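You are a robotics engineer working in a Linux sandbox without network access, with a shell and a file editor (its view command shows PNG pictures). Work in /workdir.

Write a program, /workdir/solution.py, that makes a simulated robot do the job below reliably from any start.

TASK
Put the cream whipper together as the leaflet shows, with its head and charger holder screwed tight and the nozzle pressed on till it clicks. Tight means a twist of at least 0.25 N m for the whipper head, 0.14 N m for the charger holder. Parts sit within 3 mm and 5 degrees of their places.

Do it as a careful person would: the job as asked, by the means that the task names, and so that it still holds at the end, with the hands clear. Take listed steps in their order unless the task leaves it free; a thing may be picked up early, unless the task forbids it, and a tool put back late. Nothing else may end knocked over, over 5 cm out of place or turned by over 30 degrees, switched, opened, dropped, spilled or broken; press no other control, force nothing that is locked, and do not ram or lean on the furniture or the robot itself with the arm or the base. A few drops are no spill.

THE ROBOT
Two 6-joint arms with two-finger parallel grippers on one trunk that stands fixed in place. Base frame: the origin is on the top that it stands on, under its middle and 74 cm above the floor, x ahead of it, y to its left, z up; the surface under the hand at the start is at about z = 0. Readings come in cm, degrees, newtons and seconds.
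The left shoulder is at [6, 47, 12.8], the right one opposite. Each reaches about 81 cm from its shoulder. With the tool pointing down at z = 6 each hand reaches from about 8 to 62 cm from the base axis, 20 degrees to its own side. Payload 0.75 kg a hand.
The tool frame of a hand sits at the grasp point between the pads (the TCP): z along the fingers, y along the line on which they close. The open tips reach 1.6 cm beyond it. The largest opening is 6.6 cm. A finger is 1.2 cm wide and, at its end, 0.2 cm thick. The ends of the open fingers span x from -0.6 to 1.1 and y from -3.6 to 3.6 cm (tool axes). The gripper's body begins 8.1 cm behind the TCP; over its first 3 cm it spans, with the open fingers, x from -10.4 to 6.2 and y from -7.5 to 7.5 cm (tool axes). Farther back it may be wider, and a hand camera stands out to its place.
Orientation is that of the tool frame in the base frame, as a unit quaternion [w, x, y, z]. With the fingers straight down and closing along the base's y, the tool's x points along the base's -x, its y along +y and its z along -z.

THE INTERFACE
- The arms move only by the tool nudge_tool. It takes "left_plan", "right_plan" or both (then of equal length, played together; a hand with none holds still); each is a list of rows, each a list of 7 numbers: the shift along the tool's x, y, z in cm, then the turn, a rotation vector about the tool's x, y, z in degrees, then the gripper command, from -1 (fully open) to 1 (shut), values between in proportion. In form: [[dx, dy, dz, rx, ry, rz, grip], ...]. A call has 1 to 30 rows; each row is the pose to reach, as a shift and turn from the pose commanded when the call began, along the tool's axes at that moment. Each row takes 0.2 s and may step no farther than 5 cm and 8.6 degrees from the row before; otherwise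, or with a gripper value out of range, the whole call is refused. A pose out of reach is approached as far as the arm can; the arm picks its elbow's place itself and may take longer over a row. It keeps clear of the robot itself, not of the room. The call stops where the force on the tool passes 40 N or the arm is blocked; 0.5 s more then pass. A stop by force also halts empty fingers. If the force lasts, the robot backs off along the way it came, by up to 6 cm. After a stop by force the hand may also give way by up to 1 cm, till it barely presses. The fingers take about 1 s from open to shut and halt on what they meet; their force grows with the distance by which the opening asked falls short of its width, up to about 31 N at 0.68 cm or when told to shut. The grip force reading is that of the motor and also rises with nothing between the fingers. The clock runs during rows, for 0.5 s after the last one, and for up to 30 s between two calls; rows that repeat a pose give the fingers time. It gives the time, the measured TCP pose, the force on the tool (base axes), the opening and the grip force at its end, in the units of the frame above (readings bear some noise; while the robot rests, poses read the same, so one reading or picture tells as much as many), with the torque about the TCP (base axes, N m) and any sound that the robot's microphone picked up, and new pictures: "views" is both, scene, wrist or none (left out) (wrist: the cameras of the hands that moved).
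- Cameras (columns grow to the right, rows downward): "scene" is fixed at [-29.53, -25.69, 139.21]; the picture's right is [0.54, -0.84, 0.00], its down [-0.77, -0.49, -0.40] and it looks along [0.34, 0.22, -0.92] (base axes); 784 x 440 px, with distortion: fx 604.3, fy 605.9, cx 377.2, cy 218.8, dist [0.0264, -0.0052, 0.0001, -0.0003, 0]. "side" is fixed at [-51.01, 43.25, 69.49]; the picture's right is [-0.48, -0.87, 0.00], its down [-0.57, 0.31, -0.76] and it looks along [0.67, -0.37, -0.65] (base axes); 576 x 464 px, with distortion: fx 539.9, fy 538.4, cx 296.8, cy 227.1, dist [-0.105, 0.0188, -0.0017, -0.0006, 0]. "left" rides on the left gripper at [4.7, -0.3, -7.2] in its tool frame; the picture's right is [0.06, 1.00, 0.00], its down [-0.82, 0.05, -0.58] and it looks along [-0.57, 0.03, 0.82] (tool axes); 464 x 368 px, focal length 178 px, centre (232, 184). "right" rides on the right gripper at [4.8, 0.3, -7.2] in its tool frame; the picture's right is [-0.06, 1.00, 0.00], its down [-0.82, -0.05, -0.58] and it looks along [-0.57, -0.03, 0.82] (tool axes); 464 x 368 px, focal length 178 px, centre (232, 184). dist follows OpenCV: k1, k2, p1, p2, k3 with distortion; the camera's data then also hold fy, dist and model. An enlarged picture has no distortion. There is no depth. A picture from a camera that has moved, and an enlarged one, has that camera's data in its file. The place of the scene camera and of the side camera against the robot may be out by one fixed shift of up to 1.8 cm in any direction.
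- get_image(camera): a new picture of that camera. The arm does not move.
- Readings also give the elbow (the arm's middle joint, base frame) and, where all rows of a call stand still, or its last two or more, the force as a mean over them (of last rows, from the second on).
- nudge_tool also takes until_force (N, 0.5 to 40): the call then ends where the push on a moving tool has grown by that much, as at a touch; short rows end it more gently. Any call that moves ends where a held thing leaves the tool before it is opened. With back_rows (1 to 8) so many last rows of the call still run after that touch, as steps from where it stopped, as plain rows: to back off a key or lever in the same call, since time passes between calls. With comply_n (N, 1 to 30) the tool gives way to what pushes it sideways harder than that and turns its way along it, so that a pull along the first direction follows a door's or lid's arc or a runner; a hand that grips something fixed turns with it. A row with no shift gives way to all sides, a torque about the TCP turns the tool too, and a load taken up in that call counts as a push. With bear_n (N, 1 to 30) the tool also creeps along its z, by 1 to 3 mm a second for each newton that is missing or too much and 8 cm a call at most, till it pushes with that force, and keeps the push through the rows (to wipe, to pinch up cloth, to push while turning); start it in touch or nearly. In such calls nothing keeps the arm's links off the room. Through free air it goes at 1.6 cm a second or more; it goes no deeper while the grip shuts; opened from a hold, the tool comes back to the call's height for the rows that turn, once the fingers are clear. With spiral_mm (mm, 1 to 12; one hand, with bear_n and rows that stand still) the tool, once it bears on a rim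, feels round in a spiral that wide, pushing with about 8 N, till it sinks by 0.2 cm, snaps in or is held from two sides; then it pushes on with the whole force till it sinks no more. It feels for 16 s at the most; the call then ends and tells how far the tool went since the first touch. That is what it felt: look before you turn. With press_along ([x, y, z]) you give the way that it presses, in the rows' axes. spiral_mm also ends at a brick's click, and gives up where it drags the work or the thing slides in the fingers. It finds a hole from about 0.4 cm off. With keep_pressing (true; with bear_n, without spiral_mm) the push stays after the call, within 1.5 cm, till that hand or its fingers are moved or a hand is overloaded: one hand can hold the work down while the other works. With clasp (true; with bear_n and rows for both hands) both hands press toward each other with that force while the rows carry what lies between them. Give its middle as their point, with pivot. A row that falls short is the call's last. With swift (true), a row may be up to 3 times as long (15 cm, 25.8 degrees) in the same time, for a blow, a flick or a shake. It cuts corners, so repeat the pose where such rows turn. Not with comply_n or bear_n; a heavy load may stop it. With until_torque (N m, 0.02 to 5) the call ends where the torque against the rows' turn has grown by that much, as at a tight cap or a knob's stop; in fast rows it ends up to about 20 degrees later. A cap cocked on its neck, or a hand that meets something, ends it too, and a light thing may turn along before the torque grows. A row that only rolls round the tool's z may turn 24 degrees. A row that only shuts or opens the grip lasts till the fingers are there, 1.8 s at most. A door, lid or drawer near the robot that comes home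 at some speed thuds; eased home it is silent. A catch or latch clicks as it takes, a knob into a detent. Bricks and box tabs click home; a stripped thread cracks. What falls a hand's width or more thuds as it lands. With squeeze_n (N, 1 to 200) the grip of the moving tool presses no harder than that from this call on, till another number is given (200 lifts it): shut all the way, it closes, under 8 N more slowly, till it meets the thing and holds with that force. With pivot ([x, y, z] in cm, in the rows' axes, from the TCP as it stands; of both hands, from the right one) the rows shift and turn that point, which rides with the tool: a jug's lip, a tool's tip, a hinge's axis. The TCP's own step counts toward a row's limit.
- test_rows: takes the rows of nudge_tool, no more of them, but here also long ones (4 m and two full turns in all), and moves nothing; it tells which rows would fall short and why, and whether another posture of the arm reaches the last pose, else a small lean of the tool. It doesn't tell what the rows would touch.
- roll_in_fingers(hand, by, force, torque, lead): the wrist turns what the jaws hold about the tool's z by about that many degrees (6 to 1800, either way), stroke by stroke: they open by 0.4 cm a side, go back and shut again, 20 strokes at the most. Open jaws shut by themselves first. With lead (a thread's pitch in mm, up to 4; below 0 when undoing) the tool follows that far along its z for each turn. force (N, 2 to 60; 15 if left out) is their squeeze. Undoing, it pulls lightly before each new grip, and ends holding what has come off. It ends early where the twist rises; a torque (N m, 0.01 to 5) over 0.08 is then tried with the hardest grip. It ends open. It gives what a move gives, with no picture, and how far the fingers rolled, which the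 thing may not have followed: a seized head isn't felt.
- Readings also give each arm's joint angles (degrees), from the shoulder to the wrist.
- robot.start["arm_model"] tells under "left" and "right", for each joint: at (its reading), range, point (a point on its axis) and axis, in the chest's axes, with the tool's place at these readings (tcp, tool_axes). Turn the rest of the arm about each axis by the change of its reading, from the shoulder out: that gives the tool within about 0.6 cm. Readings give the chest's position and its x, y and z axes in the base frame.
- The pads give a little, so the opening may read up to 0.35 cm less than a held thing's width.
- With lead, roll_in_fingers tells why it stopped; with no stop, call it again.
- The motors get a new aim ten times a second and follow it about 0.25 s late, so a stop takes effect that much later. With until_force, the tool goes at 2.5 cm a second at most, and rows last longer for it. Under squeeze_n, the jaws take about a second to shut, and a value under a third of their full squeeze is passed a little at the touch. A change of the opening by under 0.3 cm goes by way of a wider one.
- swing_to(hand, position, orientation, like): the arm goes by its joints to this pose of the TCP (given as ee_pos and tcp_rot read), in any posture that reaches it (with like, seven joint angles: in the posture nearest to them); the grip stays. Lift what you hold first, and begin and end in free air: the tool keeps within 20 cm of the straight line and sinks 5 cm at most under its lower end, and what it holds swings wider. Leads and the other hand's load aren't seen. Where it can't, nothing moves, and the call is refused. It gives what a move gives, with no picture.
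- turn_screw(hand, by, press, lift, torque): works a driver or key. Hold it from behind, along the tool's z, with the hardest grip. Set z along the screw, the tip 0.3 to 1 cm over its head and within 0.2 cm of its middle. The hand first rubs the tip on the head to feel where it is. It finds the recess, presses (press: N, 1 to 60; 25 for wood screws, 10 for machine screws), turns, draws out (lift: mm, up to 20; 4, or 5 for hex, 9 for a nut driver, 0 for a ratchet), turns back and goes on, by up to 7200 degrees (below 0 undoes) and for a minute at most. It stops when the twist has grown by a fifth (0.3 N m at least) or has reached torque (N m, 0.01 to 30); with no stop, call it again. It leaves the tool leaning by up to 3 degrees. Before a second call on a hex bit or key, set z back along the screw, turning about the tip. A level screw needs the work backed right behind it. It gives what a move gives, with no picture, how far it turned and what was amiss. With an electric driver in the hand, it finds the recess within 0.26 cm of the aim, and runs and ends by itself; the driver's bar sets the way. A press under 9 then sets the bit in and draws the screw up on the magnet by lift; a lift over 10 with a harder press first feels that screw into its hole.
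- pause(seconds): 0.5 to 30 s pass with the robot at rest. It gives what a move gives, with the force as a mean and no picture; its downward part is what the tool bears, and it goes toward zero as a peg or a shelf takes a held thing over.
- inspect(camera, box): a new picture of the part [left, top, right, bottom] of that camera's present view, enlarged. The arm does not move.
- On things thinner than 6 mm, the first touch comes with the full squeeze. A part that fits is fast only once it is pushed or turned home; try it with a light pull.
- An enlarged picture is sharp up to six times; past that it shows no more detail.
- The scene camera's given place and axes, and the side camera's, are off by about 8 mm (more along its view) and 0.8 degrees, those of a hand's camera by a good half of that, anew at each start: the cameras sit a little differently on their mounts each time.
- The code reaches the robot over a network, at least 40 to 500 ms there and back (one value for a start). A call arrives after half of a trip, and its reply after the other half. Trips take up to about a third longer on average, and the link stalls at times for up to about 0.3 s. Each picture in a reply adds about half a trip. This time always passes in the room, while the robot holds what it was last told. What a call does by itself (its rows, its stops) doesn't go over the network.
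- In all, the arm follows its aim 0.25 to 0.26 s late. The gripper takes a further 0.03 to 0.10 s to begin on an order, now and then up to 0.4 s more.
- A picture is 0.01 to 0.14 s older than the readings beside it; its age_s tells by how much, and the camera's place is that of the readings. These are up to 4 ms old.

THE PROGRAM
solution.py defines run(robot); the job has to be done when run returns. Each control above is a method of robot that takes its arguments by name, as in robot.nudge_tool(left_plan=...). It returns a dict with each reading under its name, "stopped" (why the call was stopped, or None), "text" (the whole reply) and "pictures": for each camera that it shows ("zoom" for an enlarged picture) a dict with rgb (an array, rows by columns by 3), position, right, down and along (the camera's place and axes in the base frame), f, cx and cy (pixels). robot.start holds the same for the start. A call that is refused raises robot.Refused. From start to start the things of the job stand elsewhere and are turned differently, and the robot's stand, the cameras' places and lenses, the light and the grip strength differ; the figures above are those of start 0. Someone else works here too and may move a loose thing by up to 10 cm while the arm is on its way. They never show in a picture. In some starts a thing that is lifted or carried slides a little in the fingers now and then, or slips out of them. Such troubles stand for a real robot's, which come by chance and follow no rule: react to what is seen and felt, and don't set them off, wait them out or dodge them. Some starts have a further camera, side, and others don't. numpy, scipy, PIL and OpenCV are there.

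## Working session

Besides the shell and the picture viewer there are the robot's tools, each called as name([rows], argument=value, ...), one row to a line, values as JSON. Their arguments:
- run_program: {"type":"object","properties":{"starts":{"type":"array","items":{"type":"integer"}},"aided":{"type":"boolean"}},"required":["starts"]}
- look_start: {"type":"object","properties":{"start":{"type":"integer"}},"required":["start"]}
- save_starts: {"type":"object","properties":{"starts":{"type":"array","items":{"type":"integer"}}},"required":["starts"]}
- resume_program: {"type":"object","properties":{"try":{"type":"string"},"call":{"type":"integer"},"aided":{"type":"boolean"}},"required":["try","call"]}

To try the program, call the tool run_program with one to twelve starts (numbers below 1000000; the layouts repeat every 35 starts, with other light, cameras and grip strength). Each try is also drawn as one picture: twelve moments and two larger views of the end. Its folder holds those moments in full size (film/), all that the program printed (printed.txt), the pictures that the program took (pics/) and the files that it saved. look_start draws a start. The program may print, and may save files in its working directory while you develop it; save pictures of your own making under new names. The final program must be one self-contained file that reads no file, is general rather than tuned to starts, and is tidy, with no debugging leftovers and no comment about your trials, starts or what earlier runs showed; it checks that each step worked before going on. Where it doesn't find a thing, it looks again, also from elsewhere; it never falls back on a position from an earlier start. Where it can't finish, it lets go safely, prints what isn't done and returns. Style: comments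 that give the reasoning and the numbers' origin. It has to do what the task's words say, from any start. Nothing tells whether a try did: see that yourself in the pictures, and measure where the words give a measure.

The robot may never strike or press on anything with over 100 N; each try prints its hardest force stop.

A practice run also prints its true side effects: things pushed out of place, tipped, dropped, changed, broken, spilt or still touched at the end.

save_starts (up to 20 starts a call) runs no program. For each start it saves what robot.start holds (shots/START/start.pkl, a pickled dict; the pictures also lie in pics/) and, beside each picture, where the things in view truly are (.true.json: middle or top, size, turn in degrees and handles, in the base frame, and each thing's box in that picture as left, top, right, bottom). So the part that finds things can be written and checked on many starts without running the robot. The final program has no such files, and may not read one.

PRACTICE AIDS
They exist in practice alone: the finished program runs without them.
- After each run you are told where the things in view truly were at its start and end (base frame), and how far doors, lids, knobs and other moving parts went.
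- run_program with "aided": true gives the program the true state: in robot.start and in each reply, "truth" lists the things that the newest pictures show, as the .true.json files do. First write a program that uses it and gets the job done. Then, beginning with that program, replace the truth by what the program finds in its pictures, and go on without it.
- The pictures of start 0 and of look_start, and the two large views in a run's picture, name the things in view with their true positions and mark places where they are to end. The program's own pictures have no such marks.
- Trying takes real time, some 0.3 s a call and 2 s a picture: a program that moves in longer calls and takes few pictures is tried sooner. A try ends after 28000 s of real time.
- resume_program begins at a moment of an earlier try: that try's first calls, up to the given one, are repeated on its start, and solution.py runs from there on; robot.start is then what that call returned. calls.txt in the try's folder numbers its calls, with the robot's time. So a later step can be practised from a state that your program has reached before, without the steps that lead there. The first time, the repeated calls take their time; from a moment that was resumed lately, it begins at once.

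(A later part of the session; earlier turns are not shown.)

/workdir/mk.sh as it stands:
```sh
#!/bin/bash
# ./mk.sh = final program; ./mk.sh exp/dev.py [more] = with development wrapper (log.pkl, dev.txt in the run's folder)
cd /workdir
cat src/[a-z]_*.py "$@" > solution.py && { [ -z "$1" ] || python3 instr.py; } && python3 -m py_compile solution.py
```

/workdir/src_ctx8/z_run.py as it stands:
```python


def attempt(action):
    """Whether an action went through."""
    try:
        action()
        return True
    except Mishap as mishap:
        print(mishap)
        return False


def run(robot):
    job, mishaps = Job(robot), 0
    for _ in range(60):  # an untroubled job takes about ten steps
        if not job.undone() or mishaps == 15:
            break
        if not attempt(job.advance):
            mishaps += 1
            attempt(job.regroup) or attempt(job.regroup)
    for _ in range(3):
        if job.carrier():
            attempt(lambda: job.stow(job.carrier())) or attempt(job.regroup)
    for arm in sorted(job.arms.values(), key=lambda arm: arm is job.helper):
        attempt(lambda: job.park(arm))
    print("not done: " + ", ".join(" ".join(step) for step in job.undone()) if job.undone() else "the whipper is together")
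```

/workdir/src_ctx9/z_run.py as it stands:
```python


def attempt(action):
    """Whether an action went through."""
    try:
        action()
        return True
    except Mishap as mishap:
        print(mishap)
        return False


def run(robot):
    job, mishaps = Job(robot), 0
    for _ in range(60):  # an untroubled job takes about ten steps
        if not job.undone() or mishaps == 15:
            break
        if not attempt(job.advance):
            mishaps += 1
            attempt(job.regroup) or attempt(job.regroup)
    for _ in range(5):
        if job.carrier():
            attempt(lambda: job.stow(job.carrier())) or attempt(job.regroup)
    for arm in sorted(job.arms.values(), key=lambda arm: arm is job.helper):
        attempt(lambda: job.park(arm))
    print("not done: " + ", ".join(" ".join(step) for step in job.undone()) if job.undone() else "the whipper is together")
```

```bash
cd /workdir; cat src/j_job.py src/z_run.py
```

```text
# ---------------------------------------------------------------- the job

# Where the right hand looks from (x, y, heading); the left one mirrors them. The first three calibrate the arm.
LOOKOUTS = ((16, -29, 90), (9, -18, 30), (22, -15, 150), (-3, -22, 115), (14, -19, -40), (4, -18, -150), (22, -4, 60))


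class Job:
    """The leaflet's steps. Each begins from what is known at the time, so after a mishap it can simply begin again."""

    def __init__(self, robot):
        survey = Survey()
        self.robot, self.arms = robot, {side: Arm(robot, side, survey) for side in SHOULDER}
        self.eyes = Eyes(robot, survey, self.arms)
        self.plan = Planner(self.arms, self.eyes)
        self.calibrated = False
        self.worker = self.site = None  # the arm that turns and presses, and where the bottle stood when it was chosen
        self.helper = self.way_out = None  # the arm that holds the bottle just now, and the poses by which it came
        self.turned = {name: 0.0 for name in THREADS}
        self.idle = {name: [0.05] * 3 for name in THREADS}  # torque readings while a part ran freely: friction
        self.fast = set()  # the parts that are tight or clicked home

    def undone(self):
        steps = [("gasket", "in"), ("head", "on"), ("head", "tight"), ("charger", "in"), ("holder", "on"),
                 ("holder", "tight"), ("nozzle", "home")]
        return [(name, state) for name, state in steps
                if name not in (self.fast if state in ("tight", "home") else self.eyes.built)]

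    def report(self):
        if self.undone():
            print("not done: " + ", ".join(" ".join(step) for step in self.undone()))
        elif self.eyes.top in self.eyes.lost():
            print("the whipper was put together, but is no longer seen standing")
        else:
            print("the whipper is together")

    def carrier(self):
        return next((arm for arm in self.arms.values() if arm.load), None)

    def advance(self):
        """Do the next step, or what is needed before it."""
        name, state = self.undone()[0]
        lost, arm = self.eyes.lost(), self.carrier()
        if not self.calibrated:
            self.take_stock()
        elif arm and not (arm.load == name and arm.firm and arm in self.plan.fitters(name, self.worker)):
            self.plan.useless.append((arm, arm.load, arm.hold))
            self.stow(arm)
        elif name in lost or self.eyes.top in lost:
            self.seek(name, self.eyes.top)
        elif self.site is None or norm(self.eyes.pose("bottle").p - self.site) > 2:
            self.choose_site()
        elif state == "tight":
            self.screw(name)
        else:
            self.bring(name)

    # ------------------------------------------------------------ getting about

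    def route(self, arm, goal):
        if np.abs(arm.angles - goal).max() > 1.5:
            arm.swing(self.plan.room(arm, self.eyes.things()).route(goal))

    def travel(self, arm, pose, like=PARK):
        """Round everything to a pose, with the wrist bent as in like."""
        goal = arm.solve([pose], like)
        if goal is None or not bent(goal[0], like):
            raise Mishap(f"a pose is out of the {arm.side} arm's reach")
        if home(arm.angles) is not like:
            self.park(arm)
            arm.flip()
        self.route(arm, goal[0])

    def park(self, *arms):
        for arm in arms:
            if arm is self.helper:
                self.release()
            self.route(arm, home(arm.angles))

    def lookouts(self, arm):
        """Level hand poses over the table, with their headings."""
        mirror = -1 if arm.side == "left" else 1
        return [Pose((x, mirror * y, 0), hand(mirror * heading)) for x, y, heading in LOOKOUTS]

    def look_from(self, arm, lookout):
        room = self.plan.room(arm, self.eyes.things())
        for pose in (lookout.moved(24 * UP), lookout.moved(31 * UP)):
            if room.gap(arm.solve([pose], PARK), OPEN) > 3.5:  # so far may an arm be off before it is calibrated
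                self.travel(arm, pose)
                self.eyes.look(arm)
                return

    def take_stock(self):
        self.park(*self.arms.values())
        self.eyes.scan()
        for arm in self.arms.values():
            for lookout in self.lookouts(arm)[:3]:
                self.look_from(arm, lookout)
            self.park(arm)
        self.calibrated = True
        if self.eyes.lost():
            self.seek(*self.eyes.lost())

    def seek(self, *names):
        """Look for things with the fixed cameras, then with the hands from all round, beginning where they were last."""
        def missing():
            return [name for name in self.eyes.lost() if name in names]

        self.park(*self.arms.values())
        self.eyes.scan()
        last = next((self.eyes.upset[name].p for name in missing() if name in self.eyes.upset), np.zeros(3))
        for arm in sorted(self.arms.values(), key=lambda arm: norm(last - SHOULDER[arm.side])):
            for lookout in sorted(self.lookouts(arm), key=lambda pose: norm(pose((-10, 0, 0)) - last)):
                if missing():
                    self.look_from(arm, lookout)
            self.park(arm)
        if missing():
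            name = missing()[-1]
            if name in SEATS and name == self.eyes.top and name not in self.fast:
                self.eyes.remove(name)  # it may have come off, so the whipper is next sought without it
            raise Mishap(f"the {name} is nowhere to be seen")

    def choose_site(self):
        self.park(*self.arms.values())
        self.worker, spot = self.plan.site(self.eyes.things())
        if spot is not None:
            if self.carrier():
                return self.stow(self.carrier())
            way = self.plan.fetch("bottle", self.eyes.things(), self.arms.values(), spot=spot)
            self.pick(way)
            self.put(way.arm, spot)
        self.site = self.eyes.pose("bottle").p
        print(f"the {self.worker.side} arm builds the whipper at {self.site[:2].round()}")

    # ------------------------------------------------------------ taking and setting down

    def close_on(self, arm, name):
        arm.shut()
        if abs(arm.width - GRIPS[name].width) > 0.25:
            self.eyes.forget(name)
            raise Mishap(f"the fingers closed to {arm.width:.1f} cm, which is not the {name}")

    def pick(self, way):
        name, arm, eyes, grip = way.name, way.arm, self.eyes, GRIPS[way.name]
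        planned, slant = eyes.pose(name), -way.tool.axis[2]
        near = (SHAPES[name].height - grip.height + 1.4) / slant  # the tips just clear of its top

        def tool(back=0.0):
            return backed(grasp(name, eyes.pose(name), way.tool.R), back)

        self.plan.failed.append((arm, way.tool))  # till it has worked
        self.park(*[other for other in self.arms.values() if other not in (arm, self.helper)])
        self.travel(arm, tool(way.hover))
        arm.open(opening_for(name))
        for back in (way.hover, near):
            arm.go(tool(back), within=0.6 if back > near else 0.15)
            if lies(planned):  # the view is mostly too flat to place it, but the pads will roll it into line
                eyes.look(arm)
            else:
                eyes.sight(arm, name)
            room, change = self.plan.room(arm, without(eyes.things(), name)), planned.inv() @ eyes.pose(name)
            if (norm(change.p) > 1.5 or room.gap(arm.solve(line(arm.tool, tool())), arm.width) < 0.2
                    or angle_between(change.axis, UP) > 10 or name == "head" and abs(change.yaw) > 10):
                raise Mishap(f"the {name} has to be taken another way")
        arm.go(tool(near), within=0.12)
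        arm.go(tool(), step=1.0, within=0.1)
        self.close_on(arm, name)
        self.plan.failed.pop()
        hold = arm.tool.inv() @ eyes.pose(name)
        arm.load, arm.firm, arm.balks = name, True, 0
        square, pinch = between(hold.axis, hold.axis * (1, 0, 1)) @ hold.R, hold(grip.height * UP) * (1, 0, 1)
        arm.hold = Pose(pinch, square) @ Pose(-grip.height * UP)  # the pads have centred and squared it
        if name in SEATS and name in eyes.built:
            eyes.remove(name)
        eyes.forget(name)
        eyes.in_hand(arm, eyes.take(arm.side), fresh=True)
        arm.go(arm.tool.moved(2 * UP), step=0.7)
        eyes.look(arm)
        if arm.hold.inv()(PAD)[2] > grip.limit:
            arm.firm = False
            raise Mishap(f"the {name} hangs too low in the fingers to be carried")
        arm.go(arm.tool.moved((way.hover * slant - 2) * UP))

    def let_go(self, arm, name):
        arm.open(opening_for(name))
        arm.back_off()

    def taken(self, spot, name):
        solids = self.eyes.obstacles(self.eyes.things())
        return any(solid.distance(pose.inv()(spot + 0.5 * UP)) < SHAPES[name].radius + 0.5 for solid, pose in solids)

    def put(self, arm, spot):
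        """Carry the load to a spot of the table and set it down there."""
        cost, heading = self.plan.setting(arm, arm.load, arm.hold, self.eyes.things(), spot=spot)
        if cost == np.inf:
            raise Mishap(f"the {arm.load} can't be put down there")
        self.travel(arm, carrying(footing(arm.load, arm.hold), heading, spot + 10 * UP))
        self.eyes.look(arm)
        if self.taken(spot, arm.load):
            raise Mishap(f"the spot for the {arm.load} is taken")
        self.set_down(arm, heading, spot)

    def set_down(self, arm, heading, spot):
        name, eyes, foot = arm.load, self.eyes, footing(arm.load, arm.hold)
        arm.go(carrying(foot, heading, spot + np.clip(arm.tool(foot.p)[2], 0.3, 1.2) * UP), step=1.5)
        for depth in (0.05, 0.2, 0.35):  # the joints' friction may leave it hanging a little above the table
            arm.go(carrying(foot, heading, spot - depth * UP), step=0.3, touching=True)
            if arm.tool(foot.p)[2] < 0.08 + 0.1 * (name == "gasket"):  # the tips that hold it may meet the table first
                break
        arm.relax()
        eyes.expect(name, resting(name, arm.carried), 0.2)
        self.let_go(arm, name)
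        if crosswise(arm.hold):
            eyes.forget(name)  # it may roll
        else:
            eyes.sight(arm, name)

    def stow(self, arm):
        """Set the load on the table: straight below if it is still low, else on a free spot nearby."""
        foot, things = arm.tool @ footing(arm.load, arm.hold), self.eyes.things()
        if foot.p[2] < 4 and angle_between(foot.axis, UP) < 30 and not self.taken(foot.p * (1, 1, 0), arm.load):
            return self.set_down(arm, bearing(arm.tool.R[:, 1]) - 90, foot.p * (1, 1, 0))
        spots = sorted(self.plan.free_spots(things, 6), key=lambda spot: norm(spot - foot.p))[:60:3]
        if not spots:
            raise Mishap(f"there is no spot for the {arm.load}")
        self.put(arm, min(spots, key=lambda spot: self.plan.setting(arm, arm.load, arm.hold, things, spot=spot)[0]
                          + norm(spot - foot.p) / 10))

    def bring(self, name):
        """Fetch a part and set it on the whipper, or first on a spot of the table from which that is easier."""
        if not self.carrier():
            things, worker = self.eyes.things(), self.worker
            way = self.plan.delivery(name, things, worker)
            if not way:
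                self.site = None if name == "gasket" else self.site  # so far the bottle can be moved out of the way
                raise Mishap(f"the {name} can't be brought to the whipper")
            if self.helper:
                meanwhile = self.plan.fetch(name, things, [worker], beside=self.helper.angles)
                if meanwhile and meanwhile.cost < way.cost + 1:
                    way = meanwhile
                else:
                    self.park(worker, self.helper)
            self.pick(way)
            if way.spot is not None:
                return self.put(way.arm, way.spot)
        if name == "nozzle":
            self.steady()
        self.mount(self.carrier(), name)

    # ------------------------------------------------------------ putting a part on the whipper

    def mount(self, arm, name):
        eyes, seat, planned = self.eyes, SEATS[name], arm.hold
        cost, heading = self.plan.setting(arm, name, arm.hold, eyes.things())
        if cost == np.inf:
            arm.firm = False
            raise Mishap(f"the {name} can't be set on as it is held")

        def tool(z, aside=0.05):  # the hand camera's slanted view places a seat 0.5 mm too near
            return carrying(arm.hold, heading, seat_point(name, eyes.things(), z), aside)

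        def height():
            return arm.carried.p[2] - eyes.built[seat.on]

        self.plan.failed.append((arm, tool(seat.rest)))  # till it has worked
        self.travel(arm, tool(seat.over + 3, peek(name, eyes.things(), heading)))
        eyes.look(arm)
        arm.go(tool(seat.over + 1.2, peek(name, eyes.things(), heading)), within=0.3)
        eyes.sight(arm, "gasket" if name == "head" else seat.on)
        if angle_between(arm.hold.axis, planned.axis) > 5:
            raise Mishap(f"the {name} has to be set on another way")
        if name == "head":
            eyes.expect("bottle", Pose(eyes.pose("gasket").p * (1, 1, 0)), 0.05)
        arm.go(tool(seat.over + 0.7), within=0.07)
        # Short steps, for as long as the part follows them, keep the force under about 8 N wherever it lands.
        # The tips that hold the gasket meet the rim before it does.
        lowest, slack = (seat.rest + 0.1, 0.8) if name == "gasket" else (seat.rest - 0.3, 0.4)
        for z in np.linspace(seat.over + 0.7, lowest, int((seat.over + 0.7 - lowest) / 0.45) + 2)[1:]:
            arm.go(tool(z), step=0.2, touching=True)
            if height() > z + 0.45:
                break
        if height() > seat.rest + slack:
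            arm.balks += 1
            arm.firm = arm.balks < 2 + (name == "charger")
            raise Mishap(f"the {name} stopped {height() - seat.rest:.1f} cm above its seat")
        if name == "nozzle":
            self.press(arm, tool(seat.rest))
        self.plan.failed.pop()
        z = eyes.built[seat.on] + seat.rest - 0.55 * (name == "nozzle")
        eyes.add(name, Pose((*seat_point(name, eyes.things(), 0)[:2], z), spin(arm.carried.yaw)))
        self.turned[name] = 0.0
        self.let_go(arm, name)
        if name not in eyes.look(arm) and name not in self.fast:
            eyes.remove(name)
            raise Mishap(f"the {name} does not show in its seat")
        if name == "gasket":
            self.settle(arm)

    def settle(self, arm):
        """A gasket that was 1.5 mm off hangs with one edge on the rim. The shut fingers draw it to its low side."""
        eyes, above = self.eyes, arm.tool
        for reach in (1.15, 1.3, 1.45):  # the hole's radius, less the fingers', and a little more each time
            self.travel(arm, self.plan.viewpoint(arm, eyes.pose("gasket")(GASKET.height * UP)))
            axis = eyes.gasket_axis(arm)
            if angle_between(axis, UP) < 4:  # hanging, it leans by 5 degrees or more
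                return
            print(f"the gasket sits askew by {angle_between(axis, UP):.0f} degrees")
            self.travel(arm, above)
            eyes.sight(arm, "gasket")
            inside = Pose(eyes.pose("bottle").p + 13.9 * UP, above.R) @ Pose((-0.28, 0, 0.7 - TIP))
            arm.shut()
            arm.go(inside.moved(2 * UP), within=0.1)
            for pose in (inside, inside.moved(reach * unit(axis * (1, 1, 0))), inside, inside.moved(2 * UP)):
                arm.go(pose, step=0.3, touching=True)
            arm.go(above)
            arm.open()
            eyes.loosen()

    def press(self, arm, seated):
        """Push the nozzle down, a little harder each time, till it is heard to click.

        The soft arm buckles under the push and would leave the nozzle leaning, so it is steered back over the stem.
        """
        force, steer, after = 4, np.zeros(3), 0
        while force <= 30 and after < 5:
            miss = (seated.p - arm.tool.p) * (1, 1, 0)
            if after and norm(miss) < 0.07:
                break
            steer += 0.7 * miss
            goal = seated.moved(steer + (arm.tool.p[2] - 0.1 - seated.p[2]) * UP)
            arm.follow(arm.solve([goal]), push=-force * UP, rest=1)
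            if "snap" in arm.reply["text"] or "click" in arm.reply["text"]:
                self.fast.add("nozzle")
            after += "nozzle" in self.fast
            force += 0 if after else 2
        arm.relax()
        if "nozzle" not in self.fast:
            arm.firm = False
            raise Mishap("the nozzle did not click")

    # ------------------------------------------------------------ holding the bottle and screwing

    def steady(self):
        """The other arm takes the bottle from the side, as it would otherwise spin or tip."""
        if self.helper:
            return
        arm, eyes = self.plan.other(self.worker), self.eyes
        self.park(self.worker)
        cost, heading = self.plan.steadying(arm, eyes.things())
        if cost == np.inf:
            self.site = None
            raise Mishap("the bottle can't be held where it stands")
        arm.open()
        self.travel(arm, stance(eyes.pose("bottle"), heading)[0], READY)
        for i in (1, 2):
            arm.go(stance(eyes.pose("bottle"), heading)[i], within=0.3)
            eyes.sight_flank(arm)
        poses = stance(eyes.pose("bottle"), heading)
        arm.go(backed(poses[3], 4.5), within=0.1)
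        self.helper, self.way_out = arm, poses[2::-1]
        arm.go(poses[3], step=0.7)
        arm.shut()
        eyes.loosen()
        if abs(arm.width - 6) > 0.3:
            raise Mishap("the fingers did not close on the bottle")

    def release(self):
        arm, self.helper = self.helper, None
        arm.open()
        for pose in self.way_out:
            arm.go(pose, step=1.2)
        self.eyes.loosen()

    def screw(self, name):
        """Turn a part down its thread stroke by stroke, until the wrist feels the twist asked for."""
        arm, eyes, thread = self.worker, self.eyes, THREADS[name]
        self.steady()
        clear = SHAPES[name].height - GRIPS[name].height + 1.3
        outward = bearing(eyes.pose(name).p - SHOULDER[arm.side])

        def tool(lift):  # as far back as the wrist can roll, with the fingers beside the lever
            poses = [grasp(name, eyes.pose(name), hand(outward + back)) for back in range(160, -30, -5)]
            return next(pose for pose in poses if name != "head" or misses_lever(pose, eyes.pose(name))).moved(lift * UP)

        self.travel(arm, tool(clear + 2))
        arm.open(opening_for(name))
        above = True
        while name not in self.fast:
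            if self.turned[name] > thread.travel + 400:
                raise Mishap(f"the {name} does not get tight")
            if above:
                arm.go(tool(clear), within=0.3)
                eyes.sight(arm, name)
                arm.go(tool(clear), within=0.1)
            arm.go(tool(0), step=1.0, within=0.1)
            self.close_on(arm, name)
            before = arm.angles[5]
            try:
                twist = self.stroke(arm, name)
            finally:
                turned = arm.angles[5] - before
                self.turned[name] += turned
            seat = SEATS[name]
            z = eyes.built[seat.on] + seat.rest - thread.lead * min(self.turned[name], thread.travel) / 360
            eyes.add(name, Pose((*eyes.pose(name).p[:2], z), spin(eyes.pose(name).yaw - turned)))
            if twist >= thread.enough:
                if self.turned[name] < thread.travel - 150:
                    raise Mishap(f"the {name} jams before it is down")
                self.fast.add(name)
            arm.open(opening_for(name))
            above = name == "head" or name in self.fast
            arm.go(arm.tool.moved(clear * above * UP), step=1.2)
            if name not in self.fast:  # the roll back is longer than half a turn, so it goes by the joints
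                arm.swing(arm.solve([tool(clear * above)], PARK))
        eyes.look(arm)

    def stroke(self, arm, name):
        """Roll as far as the wrist goes or until the part is tight; returns by how much the twist has grown (N m).

        Past its seat the head gains 0.065 N m a degree and soon squirts out of the pads. So the roll goes by single
        steps, each with a reading: at its beginning, where the seat is due, and wherever the twist has begun to grow.
        """
        thread, start, roll, axis, width = THREADS[name], arm.tool, arm.angles[5], self.eyes.pose(name).p, arm.width

        def roll_through(degrees, **options):  # about the part's own axis, sinking with the thread
            poses = [Pose(axis - thread.lead * d / 360 * UP, spin(-d)) @ Pose(-axis) @ start for d in degrees]
            return arm.follow(arm.solve(poses), touching=True, **options)

        end, due = 160 - roll, thread.travel - 15 - self.turned[name]
        done, wary, grown = 0.0, 5.0, [0.0]
        while done < end + 10 * (grown[-1] > 0.07):
            if done >= wary and grown[-1] < 0.07 and not due <= done < due + 40:
                goal, step = (min(due, end), 7.5) if done < due else (end, 2.5)
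                if roll_through([*np.arange(done + step, goal, step), goal], until_torque=0.13):
                    done = goal
                else:
                    done = arm.angles[5] - roll
                    wary = done + 12
                continue
            done += np.clip((thread.aim - grown[-1]) / thread.slope, 1, 3)
            roll_through([done])
            twist = (arm.twist + arm.pause().twist) / 2
            grown.append(twist - np.median(self.idle[name]))
            if grown[-1] < 0.07:
                self.idle[name].append(twist)
            slipping = arm.width < width - 0.05 or max(grown[-2:]) < max(grown)
            if grown[-1] >= thread.aim or slipping and max(grown) > 0.6 * thread.aim:
                break
        arm.relax()
        return max(grown)

    # ------------------------------------------------------------ mishaps

    def regroup(self):
        """Free the hands from whatever they touch, keeping a part that is still held."""
        for name, pose in self.eyes.things().items():
            if lies(pose):  # it rolls at a touch
                self.eyes.forget(name)
        for arm in self.arms.values():
            if arm is self.helper:
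                continue
            if arm.load and arm.pause().width < GRIPS[arm.load].width - 0.6:
                arm.load = None
            if not arm.load:
                arm.open(max(arm.width + 2, 4))
                if arm.tool.p[2] < 24:
                    arm.back_off()
            elif arm.load in SEATS and SEATS[arm.load].on in self.eyes.marks:
                seat = SEATS[arm.load]
                below = seat_point(arm.load, self.eyes.things(), seat.over + 2) - arm.carried.p
                if norm(below[:2]) < 2 and below[2] > 0:
                    arm.go(arm.tool.moved(below[2] * UP), step=1.0)


def attempt(action, *arguments):
    """Whether an action went through. Whatever stops it, the hands must still be freed and parked."""
    try:
        action(*arguments)
        return True
    except Exception as trouble:
        print(trouble if isinstance(trouble, Mishap) else repr(trouble))
        return False


def run(robot):
    job, mishaps = Job(robot), 0
    for _ in range(60):  # an untroubled job takes about ten steps
        if not job.undone() or mishaps == 15:
            break
        if not attempt(job.advance):
            mishaps += 1
            attempt(job.regroup) or attempt(job.regroup)
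    for _ in range(5):
        if job.carrier() and not attempt(job.stow, job.carrier()):
            attempt(job.regroup)
    for arm in sorted(job.arms.values(), key=lambda arm: arm is job.helper):
        attempt(job.park, arm)
    attempt(job.eyes.scan)
    job.report()
```

```bash
cd /workdir; ./mk.sh; cp solution.py final_ctx10.py; rm -rf src_ctx10; cp -r src src_ctx10; cat src/a_math.py src/c_parts.py src/g_find.py
```

```text
import copy
import heapq
from collections import namedtuple
from contextlib import suppress

import cv2
import numpy as np
from scipy import ndimage
from scipy.linalg import block_diag
from scipy.spatial import ConvexHull
from scipy.spatial.distance import cdist
from scipy.spatial.transform import Rotation

UP = np.array([0.0, 0.0, 1.0])


# ---------------------------------------------------------------- poses (cm, degrees)

def vec(*v):
    return np.array(v, float)


def unit(v):
    return v / np.maximum(np.linalg.norm(v, axis=-1, keepdims=True), 1e-9)


def norm(v):
    return float(np.linalg.norm(v))


def turn(v):
    """Rotation matrix of a rotation vector in degrees."""
    return cv2.Rodrigues(np.radians(np.asarray(v, float)))[0]


def turn_of(R):
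    return np.degrees(cv2.Rodrigues(R)[0].ravel())


def spin(angle):
    return turn([0, 0, angle])


def pitch(angle):
    return turn([0, angle, 0])


def between(a, b):
    """The shortest rotation that takes direction a to direction b."""
    axis = np.cross(unit(a), unit(b))
    return turn(unit(axis) * np.degrees(np.arctan2(norm(axis), unit(a) @ unit(b))))


def angle_between(a, b):
    return float(np.degrees(np.arccos(np.clip(unit(a) @ unit(b), -1, 1))))


def bearing(v):
    return float(np.degrees(np.arctan2(v[1], v[0])))


def wrap(angle, period=360.0):
    return (angle + period / 2) % period - period / 2


class Pose:
    """A rigid placement; a @ b chains two of them, a(points) maps points."""

    def __init__(self, p=(0, 0, 0), R=np.eye(3)):
        self.p, self.R = np.array(p, float), np.array(R, float)

    def __matmul__(self, other):
        return Pose(self(other.p), self.R @ other.R)

    def __call__(self, points):
        return np.asarray(points, float) @ self.R.T + self.p

    def inv(self):
        return Pose(-self.R.T @ self.p, self.R.T)

    def moved(self, shift, rotation=(0, 0, 0)):
        """Shifted and turned about its own origin, both given in the outer axes."""
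        return Pose(self.p + shift, turn(rotation) @ self.R)

    @property
    def axis(self):
        return self.R[:, 2]

    @property
    def yaw(self):
        return bearing(self.R[:, 0])


# ---------------------------------------------------------------- the things (cm; measured in enlarged pictures)

MID = (0, 0)
ALL = (-1, 99)
HEAD_TOP, INLET_TOP, STEM_TOP = 2.9, 4.4, 4.13
INLET, STEM = (1.37, 0), (-1.76, 0)


def hoops(*sizes, n=8):
    """Points on level circles (radius, height)."""
    a = np.linspace(0, 2 * np.pi, n, endpoint=False)
    return np.concatenate([np.c_[r * np.cos(a), r * np.sin(a), z + 0 * a] for r, z in sizes])


def halo(r, top, foot=0.0):
    """Points round an upright cylinder's outline for a camera toward +x: before its foot, beside it, past its top."""
    return np.array([p for p in hoops((r, foot)) if p[0] > -0.01] + [p for p in hoops((r, top)) if p[0] < 0.01]
                    + [(0, s * r, foot + f * (top - foot)) for s in (-1, 1) for f in (0.33, 0.67)])


def box(*ranges):
    return np.stack(np.meshgrid(*ranges), -1).reshape(-1, 3).astype(float)


def edges(corners, cue):
    """The sides of a flat polygon, given counterclockwise, as lines."""
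    corners = [vec(*c) for c in corners]
    normal = np.cross(corners[1] - corners[0], corners[2] - corners[1])
    return [(a, b, unit(np.cross(b - a, normal)), cue) for a, b in zip(corners, corners[1:] + corners[:1])]


LEVER = Pose((-1.0, 2.85, 3.85), turn([17, 0, 0])), vec(0.58, 1.45, 0.16)
SQUARE = np.array([(-1, -1, 1), (1, -1, 1), (1, 1, 1), (-1, 1, 1)])

BOTTLE = Shape([(MID, [(0, 0), (3.12, 0), (3.12, 0.95), (3.05, 1.0), (3.05, 9.7), (2.93, 10.25), (2.35, 11.6),
                       (2.35, 13.4), (2.14, 13.4), (2.14, 2), (0, 2)], ANY, (5, 11))],
               [(MID, 2.14, 13.4, LIGHTER), (MID, 2.34, 13.4, DARKER), (MID, 3.12, 0.02, LIGHTER), (MID, 3.05, 1.01, DARKER)],
               colour=("steel", hoops((1.3, 13.4), (2, 2.5), (2, 6), (1.8, 9.5), n=6), halo(3.8, 13.4, 2)))
FLANK = Shape([(MID, BOTTLE.solids[0][1], ANY, (1, 10))])  # all that a camera beside the bottle sees of it
GASKET = Shape([(MID, [(1.62, 0), (1.85, 0), (2.05, 0.4), (2.05, 0.66), (2.35, 0.66), (2.35, 1.06), (2.3, 1.1),
                       (1.57, 1.1), (1.62, 0)], FROM_BLUE, (0.6, 1.2))],
               [(MID, 1.62, 0.02, TO_BLUE)],
               colour=("blue", hoops((1.95, 1.1), n=12), np.r_[halo(2.9, 1.1, 0.4), hoops((0.5, 0.5), n=6)]))
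GASKET_TOP = Shape([(MID, [(0, 0), *GASKET.solids[0][1][1:-2], (0, 1.1)], FROM_BLUE, (0.6, 1.2))],
                   [(MID, 1.57, 1.1, LIGHTER)])  # in the neck, the hole is too dark to show its lower edge
HEAD = Shape([(MID, [(0, 0), (2.9, 0), (2.92, HEAD_TOP - 0.16), (2.78, HEAD_TOP), (0, HEAD_TOP)], ANY, ALL),
              (INLET, [(0, 2), (1.04, 2), (1.04, INLET_TOP - 0.1), (0.95, INLET_TOP), (0.7, INLET_TOP),
                       (0.48, INLET_TOP - 0.3), (0.48, 3), (0, 3)], None, ALL),
              (STEM, [(0, 2), (0.43, 2), (0.43, STEM_TOP - 0.15), (0.3, STEM_TOP), (0, STEM_TOP)], None, ALL)],
             [(MID, 2.78, HEAD_TOP, DARKER), (INLET, 0.7, INLET_TOP, LIGHTER), (INLET, 0.95, INLET_TOP, DARKER),
              (INLET, 1.04, 2.98, LIGHTER), (STEM, 0.3, STEM_TOP, DARKER), (STEM, 0.43, 2.98, LIGHTER)],
             edges(LEVER[0](SQUARE * LEVER[1]), LIGHTER), [LEVER],
             colour=("pale", hoops((1.2, HEAD_TOP), (2.4, HEAD_TOP), n=10), halo(3.5, HEAD_TOP)))
CHARGER = Shape([(MID, [(0, 0), (0.4, 0), (0.4, 0.9), (0.87, 1.9), (0.87, 5.6), (0.8, 5.94), (0.62, 6.22), (0.34, 6.41),
                        (0, 6.48)], LIGHTER, ALL)],
                colour=("gold", hoops((0.45, 2), (0.45, 3.7), (0.45, 5.4), n=4), halo(1.4, 6, 1.5)))
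HOLDER = Shape([(MID, [(0, 0), (1.44, 0), (1.44, 6.69), (0.95, 7.2), (0, 7.2)], LIGHTER, ALL)],
               [(MID, 0.93, 7.2, DARKER)],
               colour=("dark", hoops((0.9, 0.3), (0.9, 2.5), (0.9, 4.5), (1.0, 6.6), n=4), halo(2.0, 7)))
NOZZLE = Shape([(MID, [(0, 0), (0.87, 0), (0.79, 1.0), (0.77, 2), (0.77, 2.1), (0, 2.1)], FROM_GREY, (-1, 2)),
                (MID, [(0, 1.9), (0.77, 1.9), (0.77, 2), (0.74, 3.0), (0.46, 4.28), (0.43, 4.4), (0.27, 4.4), (0.27, 3), (0, 3)],
                 FROM_WHITE, (2, 4.3))],
               [(MID, 0.27, 4.4, LIGHTER), (MID, 0.43, 4.4, DARKER)],
               colour=("pale", hoops((0.4, 2.2), (0.4, 3.2), (0.4, 4.2), n=4), halo(1.5, 3.8)))
BLOCK = Shape([(MID, [(0, 0), (2.5, 0), (2.5, 3.2), (0, 3.2)], None, ALL)], [(MID, 1.0, 3.2, LIGHTER)],
              edges(SQUARE * (3, 2.5, 3.2), ANY),
              colour=("wood", hoops((1.6, 3.2), (2.2, 3.2)), halo(4.2, 3.2)))


def on_board(*rows):
    """Points of the leaflet's slanted board from (across, up) in cm; it faces -y."""
    return np.array([(u, -9.65 + 0.48 * v, 0.88 * v) for u, v in rows])


LEAFLET = Shape([], lines=edges(on_board((-21, 0), (21, 0), (21, 30), (-21, 30)), FROM_WHITE),
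                colour=("paper", on_board(*[(u, 1) for u in range(-20, 21, 4)], *[(u, v) for u in (-20, 20) for v in (3, 8, 13, 18)]),
                        on_board(*[(u, -1.3) for u in range(-20, 21, 4)], *[(u, v) for u in (-22.5, 22.5) for v in (0, 1, 2, 8, 12)])))
LEAFLET.middle, LEAFLET.radius, LEAFLET.height = vec(0, -2.5, 13), 22.0, 26.5

# The most telling things come first, so that a search can leave out the places that they take up.
SHAPES = dict(gasket=GASKET, block=BLOCK, charger=CHARGER, bottle=BOTTLE, holder=HOLDER, head=HEAD, nozzle=NOZZLE)
# The score from which a find counts: between the worst of the thing itself and the best of look-alikes.
SURE = dict(gasket=0.3, block=0.38, charger=0.24, bottle=0.2, holder=0.34, head=0.17, nozzle=0.22)

# What an arm has to keep clear of, as convex solids.
HULLS = dict(leaflet=Hull(np.r_[box((-21, 21), (-9.7, 9.7), (0,)), box((-21, 21), (4, 6), (26.5,))]),
             gasket=Hull(hoops((2.4, 0), (2.4, 1.1), n=12)), block=Hull(box((-3, 3), (-2.5, 2.5), (0, 3.2))),
             charger=Hull(hoops((1, 0), (1, 6.5))), holder=Hull(hoops((1.5, 0), (1.5, 7.2))),
             bottle=Hull(hoops((3.2, 0), (3.2, 10), (2.4, 13.4), n=12)), head=Hull(hoops((3, 0), (3, 3), (2.3, 4.4), n=12)),
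             lever=Hull(LEVER[0](box((-1, 1), (-1, 1), (-1, 1)) * LEVER[1])), nozzle=Hull(hoops((0.9, 0), (0.6, 4.4))))
# The robot's own fixed parts: the trunk's foot, pole and head, and each arm's plate, turret and box.
FIXED = [Hull(hoops((4.9, 0), (4.9, 4), (3.7, 10), n=12)),
         Hull(np.r_[hoops((3.3, 10)) + (-1, 0, 0), hoops((3.3, 54)) + (-15.5, 0, 0)]),
         Hull(np.r_[box((-18, -12), (-3, 3), (54,)), box((-16, -7), (-5, 5), (62, 69))]),
         *[Hull(points + (6, y, 0)) for y in (-47, 47)
           for points in (hoops((11, 0), (11, 2)), hoops((7, 0), (7, 16)), box((-21, -7), (-5, 5), (0, 5)))]]

# Tool frame, y counted from a finger's inner face; triangulated from hand pictures at four openings.
TIP, TIP_X = 1.6, 0.33  # the tips end 1.6 cm beyond the TCP; their middle lies a little toward the hand camera
PAD = vec(TIP_X, 0, TIP - 0.2)  # the fingers toe in, so they pinch just behind their ends
FINGER_EDGES = [((0.79, 0.243, 1.39), (1.28, 1.152, -0.82), (1, 0.5, 0.4)),
                ((0.82, -0.01, 1.58), (-0.05, -0.01, 1.585), (0, -1, 1)),
                ((-0.263, 0.0, 1.4), (-2.01, 0.497, -2.955), (-1, -1, 0.3))]
FINGER_HULL = [(0.95, -0.1, 1.75), (-0.3, -0.1, 1.75), (0.95, 0.35, 1.75), (1.75, 0.55, -2.5), (1.85, 2.2, -2.5),
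               (2.7, 1.0, -5), (2.7, 3.2, -5), (-2.85, 0.55, -5.4), (2.7, 4.2, -8), (-3.5, 4.2, -8), (-3.5, 0.8, -8)]


def on_finger(points, opening, side):
    return (np.array(points, float) + (0, opening / 2, 0)) * (1, side, 1)


def finger_edges(opening):
    """The fingers as a shape; fitting it tells how the hand camera sits on the hand."""
    shape = Shape([], lines=[(on_finger(a, opening, s), on_finger(b, opening, s), vec(*out) * (1, s, 1), LIGHTER)
                             for a, b, out in FINGER_EDGES for s in (-1, 1)])
    shape.radius, shape.middle = opening / 2 + 1, vec(0, 0, 0.5)
    return shape


def finger_hulls(opening):
    return [Hull(on_finger(FINGER_HULL, opening, side)) for side in (-1, 1)]


# How a part is held: the height above its foot at which the pads pinch it, how far the tips reach past that, the
# opening that then reads, and the greatest height at which it is still safe after a slide.
Grip = namedtuple("Grip", "height depth width limit")
GRIPS = dict(bottle=Grip(12.3, 0.2, 4.6, 13.0), gasket=Grip(0.88, 0.43, 4.57, 1.05), head=Grip(1.0, 0.2, 5.73, 2.2),
             charger=Grip(3.8, 0.2, 1.59, 5.4), holder=Grip(4.9, 0.2, 2.74, 6.4), nozzle=Grip(2.2, 0.2, 1.37, 3.0))
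# Where it goes, in the leaflet's order: on which part and where on that; the heights of its foot above that part's
# where it passes over everything and where it comes to rest; and how far aside it must be to let the hand camera see
# the seat.
Seat = namedtuple("Seat", "on at over rest aside")
SEATS = dict(gasket=Seat("bottle", MID, 13.4, 12.8, 4.2), head=Seat("bottle", MID, 13.9, 12.8, 4.4),
             charger=Seat("head", INLET, 4.5, 3.0, 2.0), holder=Seat("head", INLET, 9.5, 3.8, 2.5),
             nozzle=Seat("head", STEM, 4.5, 3.6, 2.0))
# The threads: cm a turn, degrees from resting to seated, N m a degree from there on, and by how much the twist should
# grow, at best and at the least. That is more than the 0.25 and 0.14 N m asked for, as a reading scatters by 0.02.
Thread = namedtuple("Thread", "lead travel slope aim enough")
THREADS = dict(head=Thread(0.3, 1080, 0.065, 0.34, 0.29), holder=Thread(0.2, 1070, 0.02, 0.22, 0.18))


# The slim parts topple if they fall: the height of their middle when they lie, the degrees by which the top dips,
# and how they then look.
Lying = namedtuple("Lying", "height dip shape")
LYING = dict(charger=Lying(0.87, 0, CHARGER.bare(FROM_GOLD)), holder=Lying(1.44, 0, HOLDER.bare(LIGHTER)),
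             nozzle=Lying(0.78, 2.5, NOZZLE.bare(FROM_WHITE)))


def lies(pose):
    return abs(pose.axis[2]) < 0.4


def upturned(pose):
    return pose.axis[2] <= -0.4


def lying(name, spot, direction):
    """The pose of a toppled part with its middle over a spot and its top toward a direction."""
    height, dip, shape = LYING[name]
    return Pose((*spot[:2], height), spin(direction) @ pitch(90 + dip)) @ Pose(-shape.middle)


def resting(name, pose, z=0.0):
    """The nearest pose in which a part can rest: lying, upside down, or upright with its foot at height z."""
    if lies(pose) and name in LYING:
        return lying(name, pose(SHAPES[name].middle), bearing(pose.axis))
    if upturned(pose):
        return Pose((*pose.p[:2], SHAPES[name].height), pitch(180))
    return Pose((*pose.p[:2], z), spin(pose.yaw))


def seat_point(name, things, z):
    return things[SEATS[name].on]((*SEATS[name].at, z))


# ---------------------------------------------------------------- finding things in a picture

SPOTS = grid(np.arange(-22, 48, 0.5), np.arange(-50, 50, 0.5))


def in_sight(view, spots, offset):
    """The spots over which the picture shows the point at an offset, unhidden."""
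    spots = spots[view.inside(view.pixels(spots + offset)) & ((spots - view.pose.p) @ view.pose.axis > 1)]
    for solid, pose in view.covers:
        spots = spots[~solid.hides(pose.inv()(spots + offset), pose.inv()(view.pose.p))]
    return spots


def standing(view, name, spots, others=(), count=3):
    """Fits of a thing standing on the likeliest of the spots; match tells how well its colour is there."""
    shape, fits = SHAPES[name], []
    spots = in_sight(view, spots[colour_match(view, shape, spots) > 0.2], shape.middle)
    match = colour_match(view, shape, spots)
    for i in peaks(spots, match, 2.0, 0.5 * match.max(initial=0), count):
        pose, reach = Pose(spots[i]), 0.6 * view.scale(spots[i] + shape.middle) + 1
        if not shape.round:
            pose = best_yaw(view, shape, pose, reach, others)
        fits.append(fit(view, shape, pose, [0.6, 0.6, 0.15, 0.5, 0.5, 8], reach, others))
        fits[-1].match = match[i]
    return fits


def steep(view, points):
    """Whether a view looks down on these points by over 50 degrees. In a flatter one, lying looks much like standing."""
    return unit(view.pose.p - points)[..., 2] > 0.77


def toppled(view, name, spots, others=(), count=2):
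    """Fits of a part lying on the likeliest of the spots, in any direction and either way round."""
    height, _, shape = LYING[name]
    flat, end, side = copy.copy(shape), shape.height / 2 + 0.9, 1.5 * shape.radius + 0.3
    flat.colour = (shape.colour[0], box(np.linspace(-0.33, 0.33, 5) * shape.height, (-0.4 * height, 0.4 * height), (height,)),
                   np.r_[box((-end, end), (-0.5, 0.5), (height,)), box((-end / 2, 0, end / 2), (-side, side), (height,))])
    tinted = view.sample(view.tint(shape.colour[0]), (spots + height * UP)[:, None])[:, 0] > 0.4
    spots, directions = in_sight(view, spots[tinted & steep(view, spots)], height * UP), range(0, 180, 15)
    matches = np.array([colour_match(view, flat, spots, direction) for direction in directions])
    match, fits = matches.max(0), []
    for i in peaks(spots, match, 3.0, max(0.2, 0.5 * match.max(initial=0)), count):
        ways = [fit(view, shape, lying(name, spots[i], directions[matches[:, i].argmax()] + turned), [0.6, 0.6, 0.05, 0.3, 0.3, 8],
                    0.6 * view.scale(spots[i]) + 1, others) for turned in (0, 180)]
        fits.append(max(ways, key=lambda found: found.merit))
        fits[-1].match = match[i]
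    return fits


def sure(name, found):
    """Whether a find counts. Look-alikes of lying parts score up to 0.38, and their ends need 6 pixels a cm to tell."""
    if lies(found.pose):
        return found.score > 0.42 and found.view.scale(found.pose.p) > 6
    return found.score > SURE[name]


def right_way_up(found):
    """A close fit of the gasket, turned over if need be: its top is evenly bright, but its underside has a dark step.

    Across the ring the brightness varies by up to 0.13 in the one case and by at least 0.33 in the other.
    """
    view, middle = found.view, found.pose(GASKET.middle)
    if view.scale(middle) < 9 or found.shown < 0.5:
        return found
    ring = middle + hoops(*[(r, 0.55) for r in np.linspace(1.75, 2.15, 5)], n=24).reshape(5, -1, 3)
    blue = view.sample(view.rgb[..., 2].astype(np.float32), ring)
    if (np.nanmedian(1 - blue.min(0) / np.maximum(blue.max(0), 1)) > 0.23) == upturned(found.pose):
        return found
    over = found.pose @ Pose(GASKET.height * UP, pitch(180))
    return fit(view, GASKET, over, [0.3, 0.3, 0.1, 0.5, 0.5, 4], 0.4 * view.scale(middle))


def best_yaw(view, shape, pose, reach, others=()):
    def merit(yaw):
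        outline = Outline(view, shape, Pose(pose.p, spin(yaw)), others, spacing=2.5)
        return outline.best_shift(reach, max(0.8, reach / 6))[1] if len(outline) > 8 else 0

    return Pose(pose.p, spin(max(range(0, 360, 12), key=merit)))


def slid_in_hand(view, shape, hold):
    """The best fit of a held part that may have slid down between the pads and swivelled there (tool frame)."""
    guesses = [Pose(PAD, pitch(swivel)) @ Pose(-PAD) @ hold @ Pose(-slide * UP)
               for slide in np.arange(0, shape.height - hold.inv()(PAD)[2] + 0.1, 0.45) for swivel in range(-24, 25, 12)]
    fits = [fit(view, shape, pose, [0.1, 0.005, 0.25, 0.03, 5, 0.03 if shape.round else 4], 0.3 * view.scale(pose(shape.middle)),
                origin=pose.inv()(PAD), axes=between(-UP, pose.axis)) for pose in guesses]
    return max(fits, key=lambda found: found.all_round, default=None)


def find_leaflet(view):
    """It stands beyond the parts, facing the robot, or behind the post, facing the same way as the robot."""
    best, pose = 0, None
    for yaw in (*range(-117, -60, 3), *range(63, 120, 3)):
        spots = grid(np.arange(28, 56) if yaw < 0 else np.arange(-36, -10), np.arange(-28, 29))
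        match = colour_match(view, LEAFLET, spots, yaw)
        if match.max() > best:
            best, pose = match.max(), Pose(spots[match.argmax()], spin(yaw))
    if pose is None:
        return None
    found = fit(view, LEAFLET, pose, [1, 1, 0.1, 0.2, 0.2, 3], 1.5 * view.scale(pose.p))
    found.match = best
    return found


def find_table(view):
    """The table as a solid: the convex hull of all that has its colour, apart from specks."""
    bare = view.sample(view.tint("table"), SPOTS[:, None]).reshape(len(np.unique(SPOTS[:, 0])), -1) > 0.5
    labels, _ = ndimage.label(ndimage.binary_opening(bare, np.ones((5, 5))))
    areas = np.bincount(labels.ravel())
    spots = SPOTS[((labels > 0) & (areas[labels] > 0.2 * areas[1:].max(initial=0))).ravel()]
    return Hull(np.r_[spots - 50 * UP, spots + 50 * UP]) if len(spots) > 2000 else None
```

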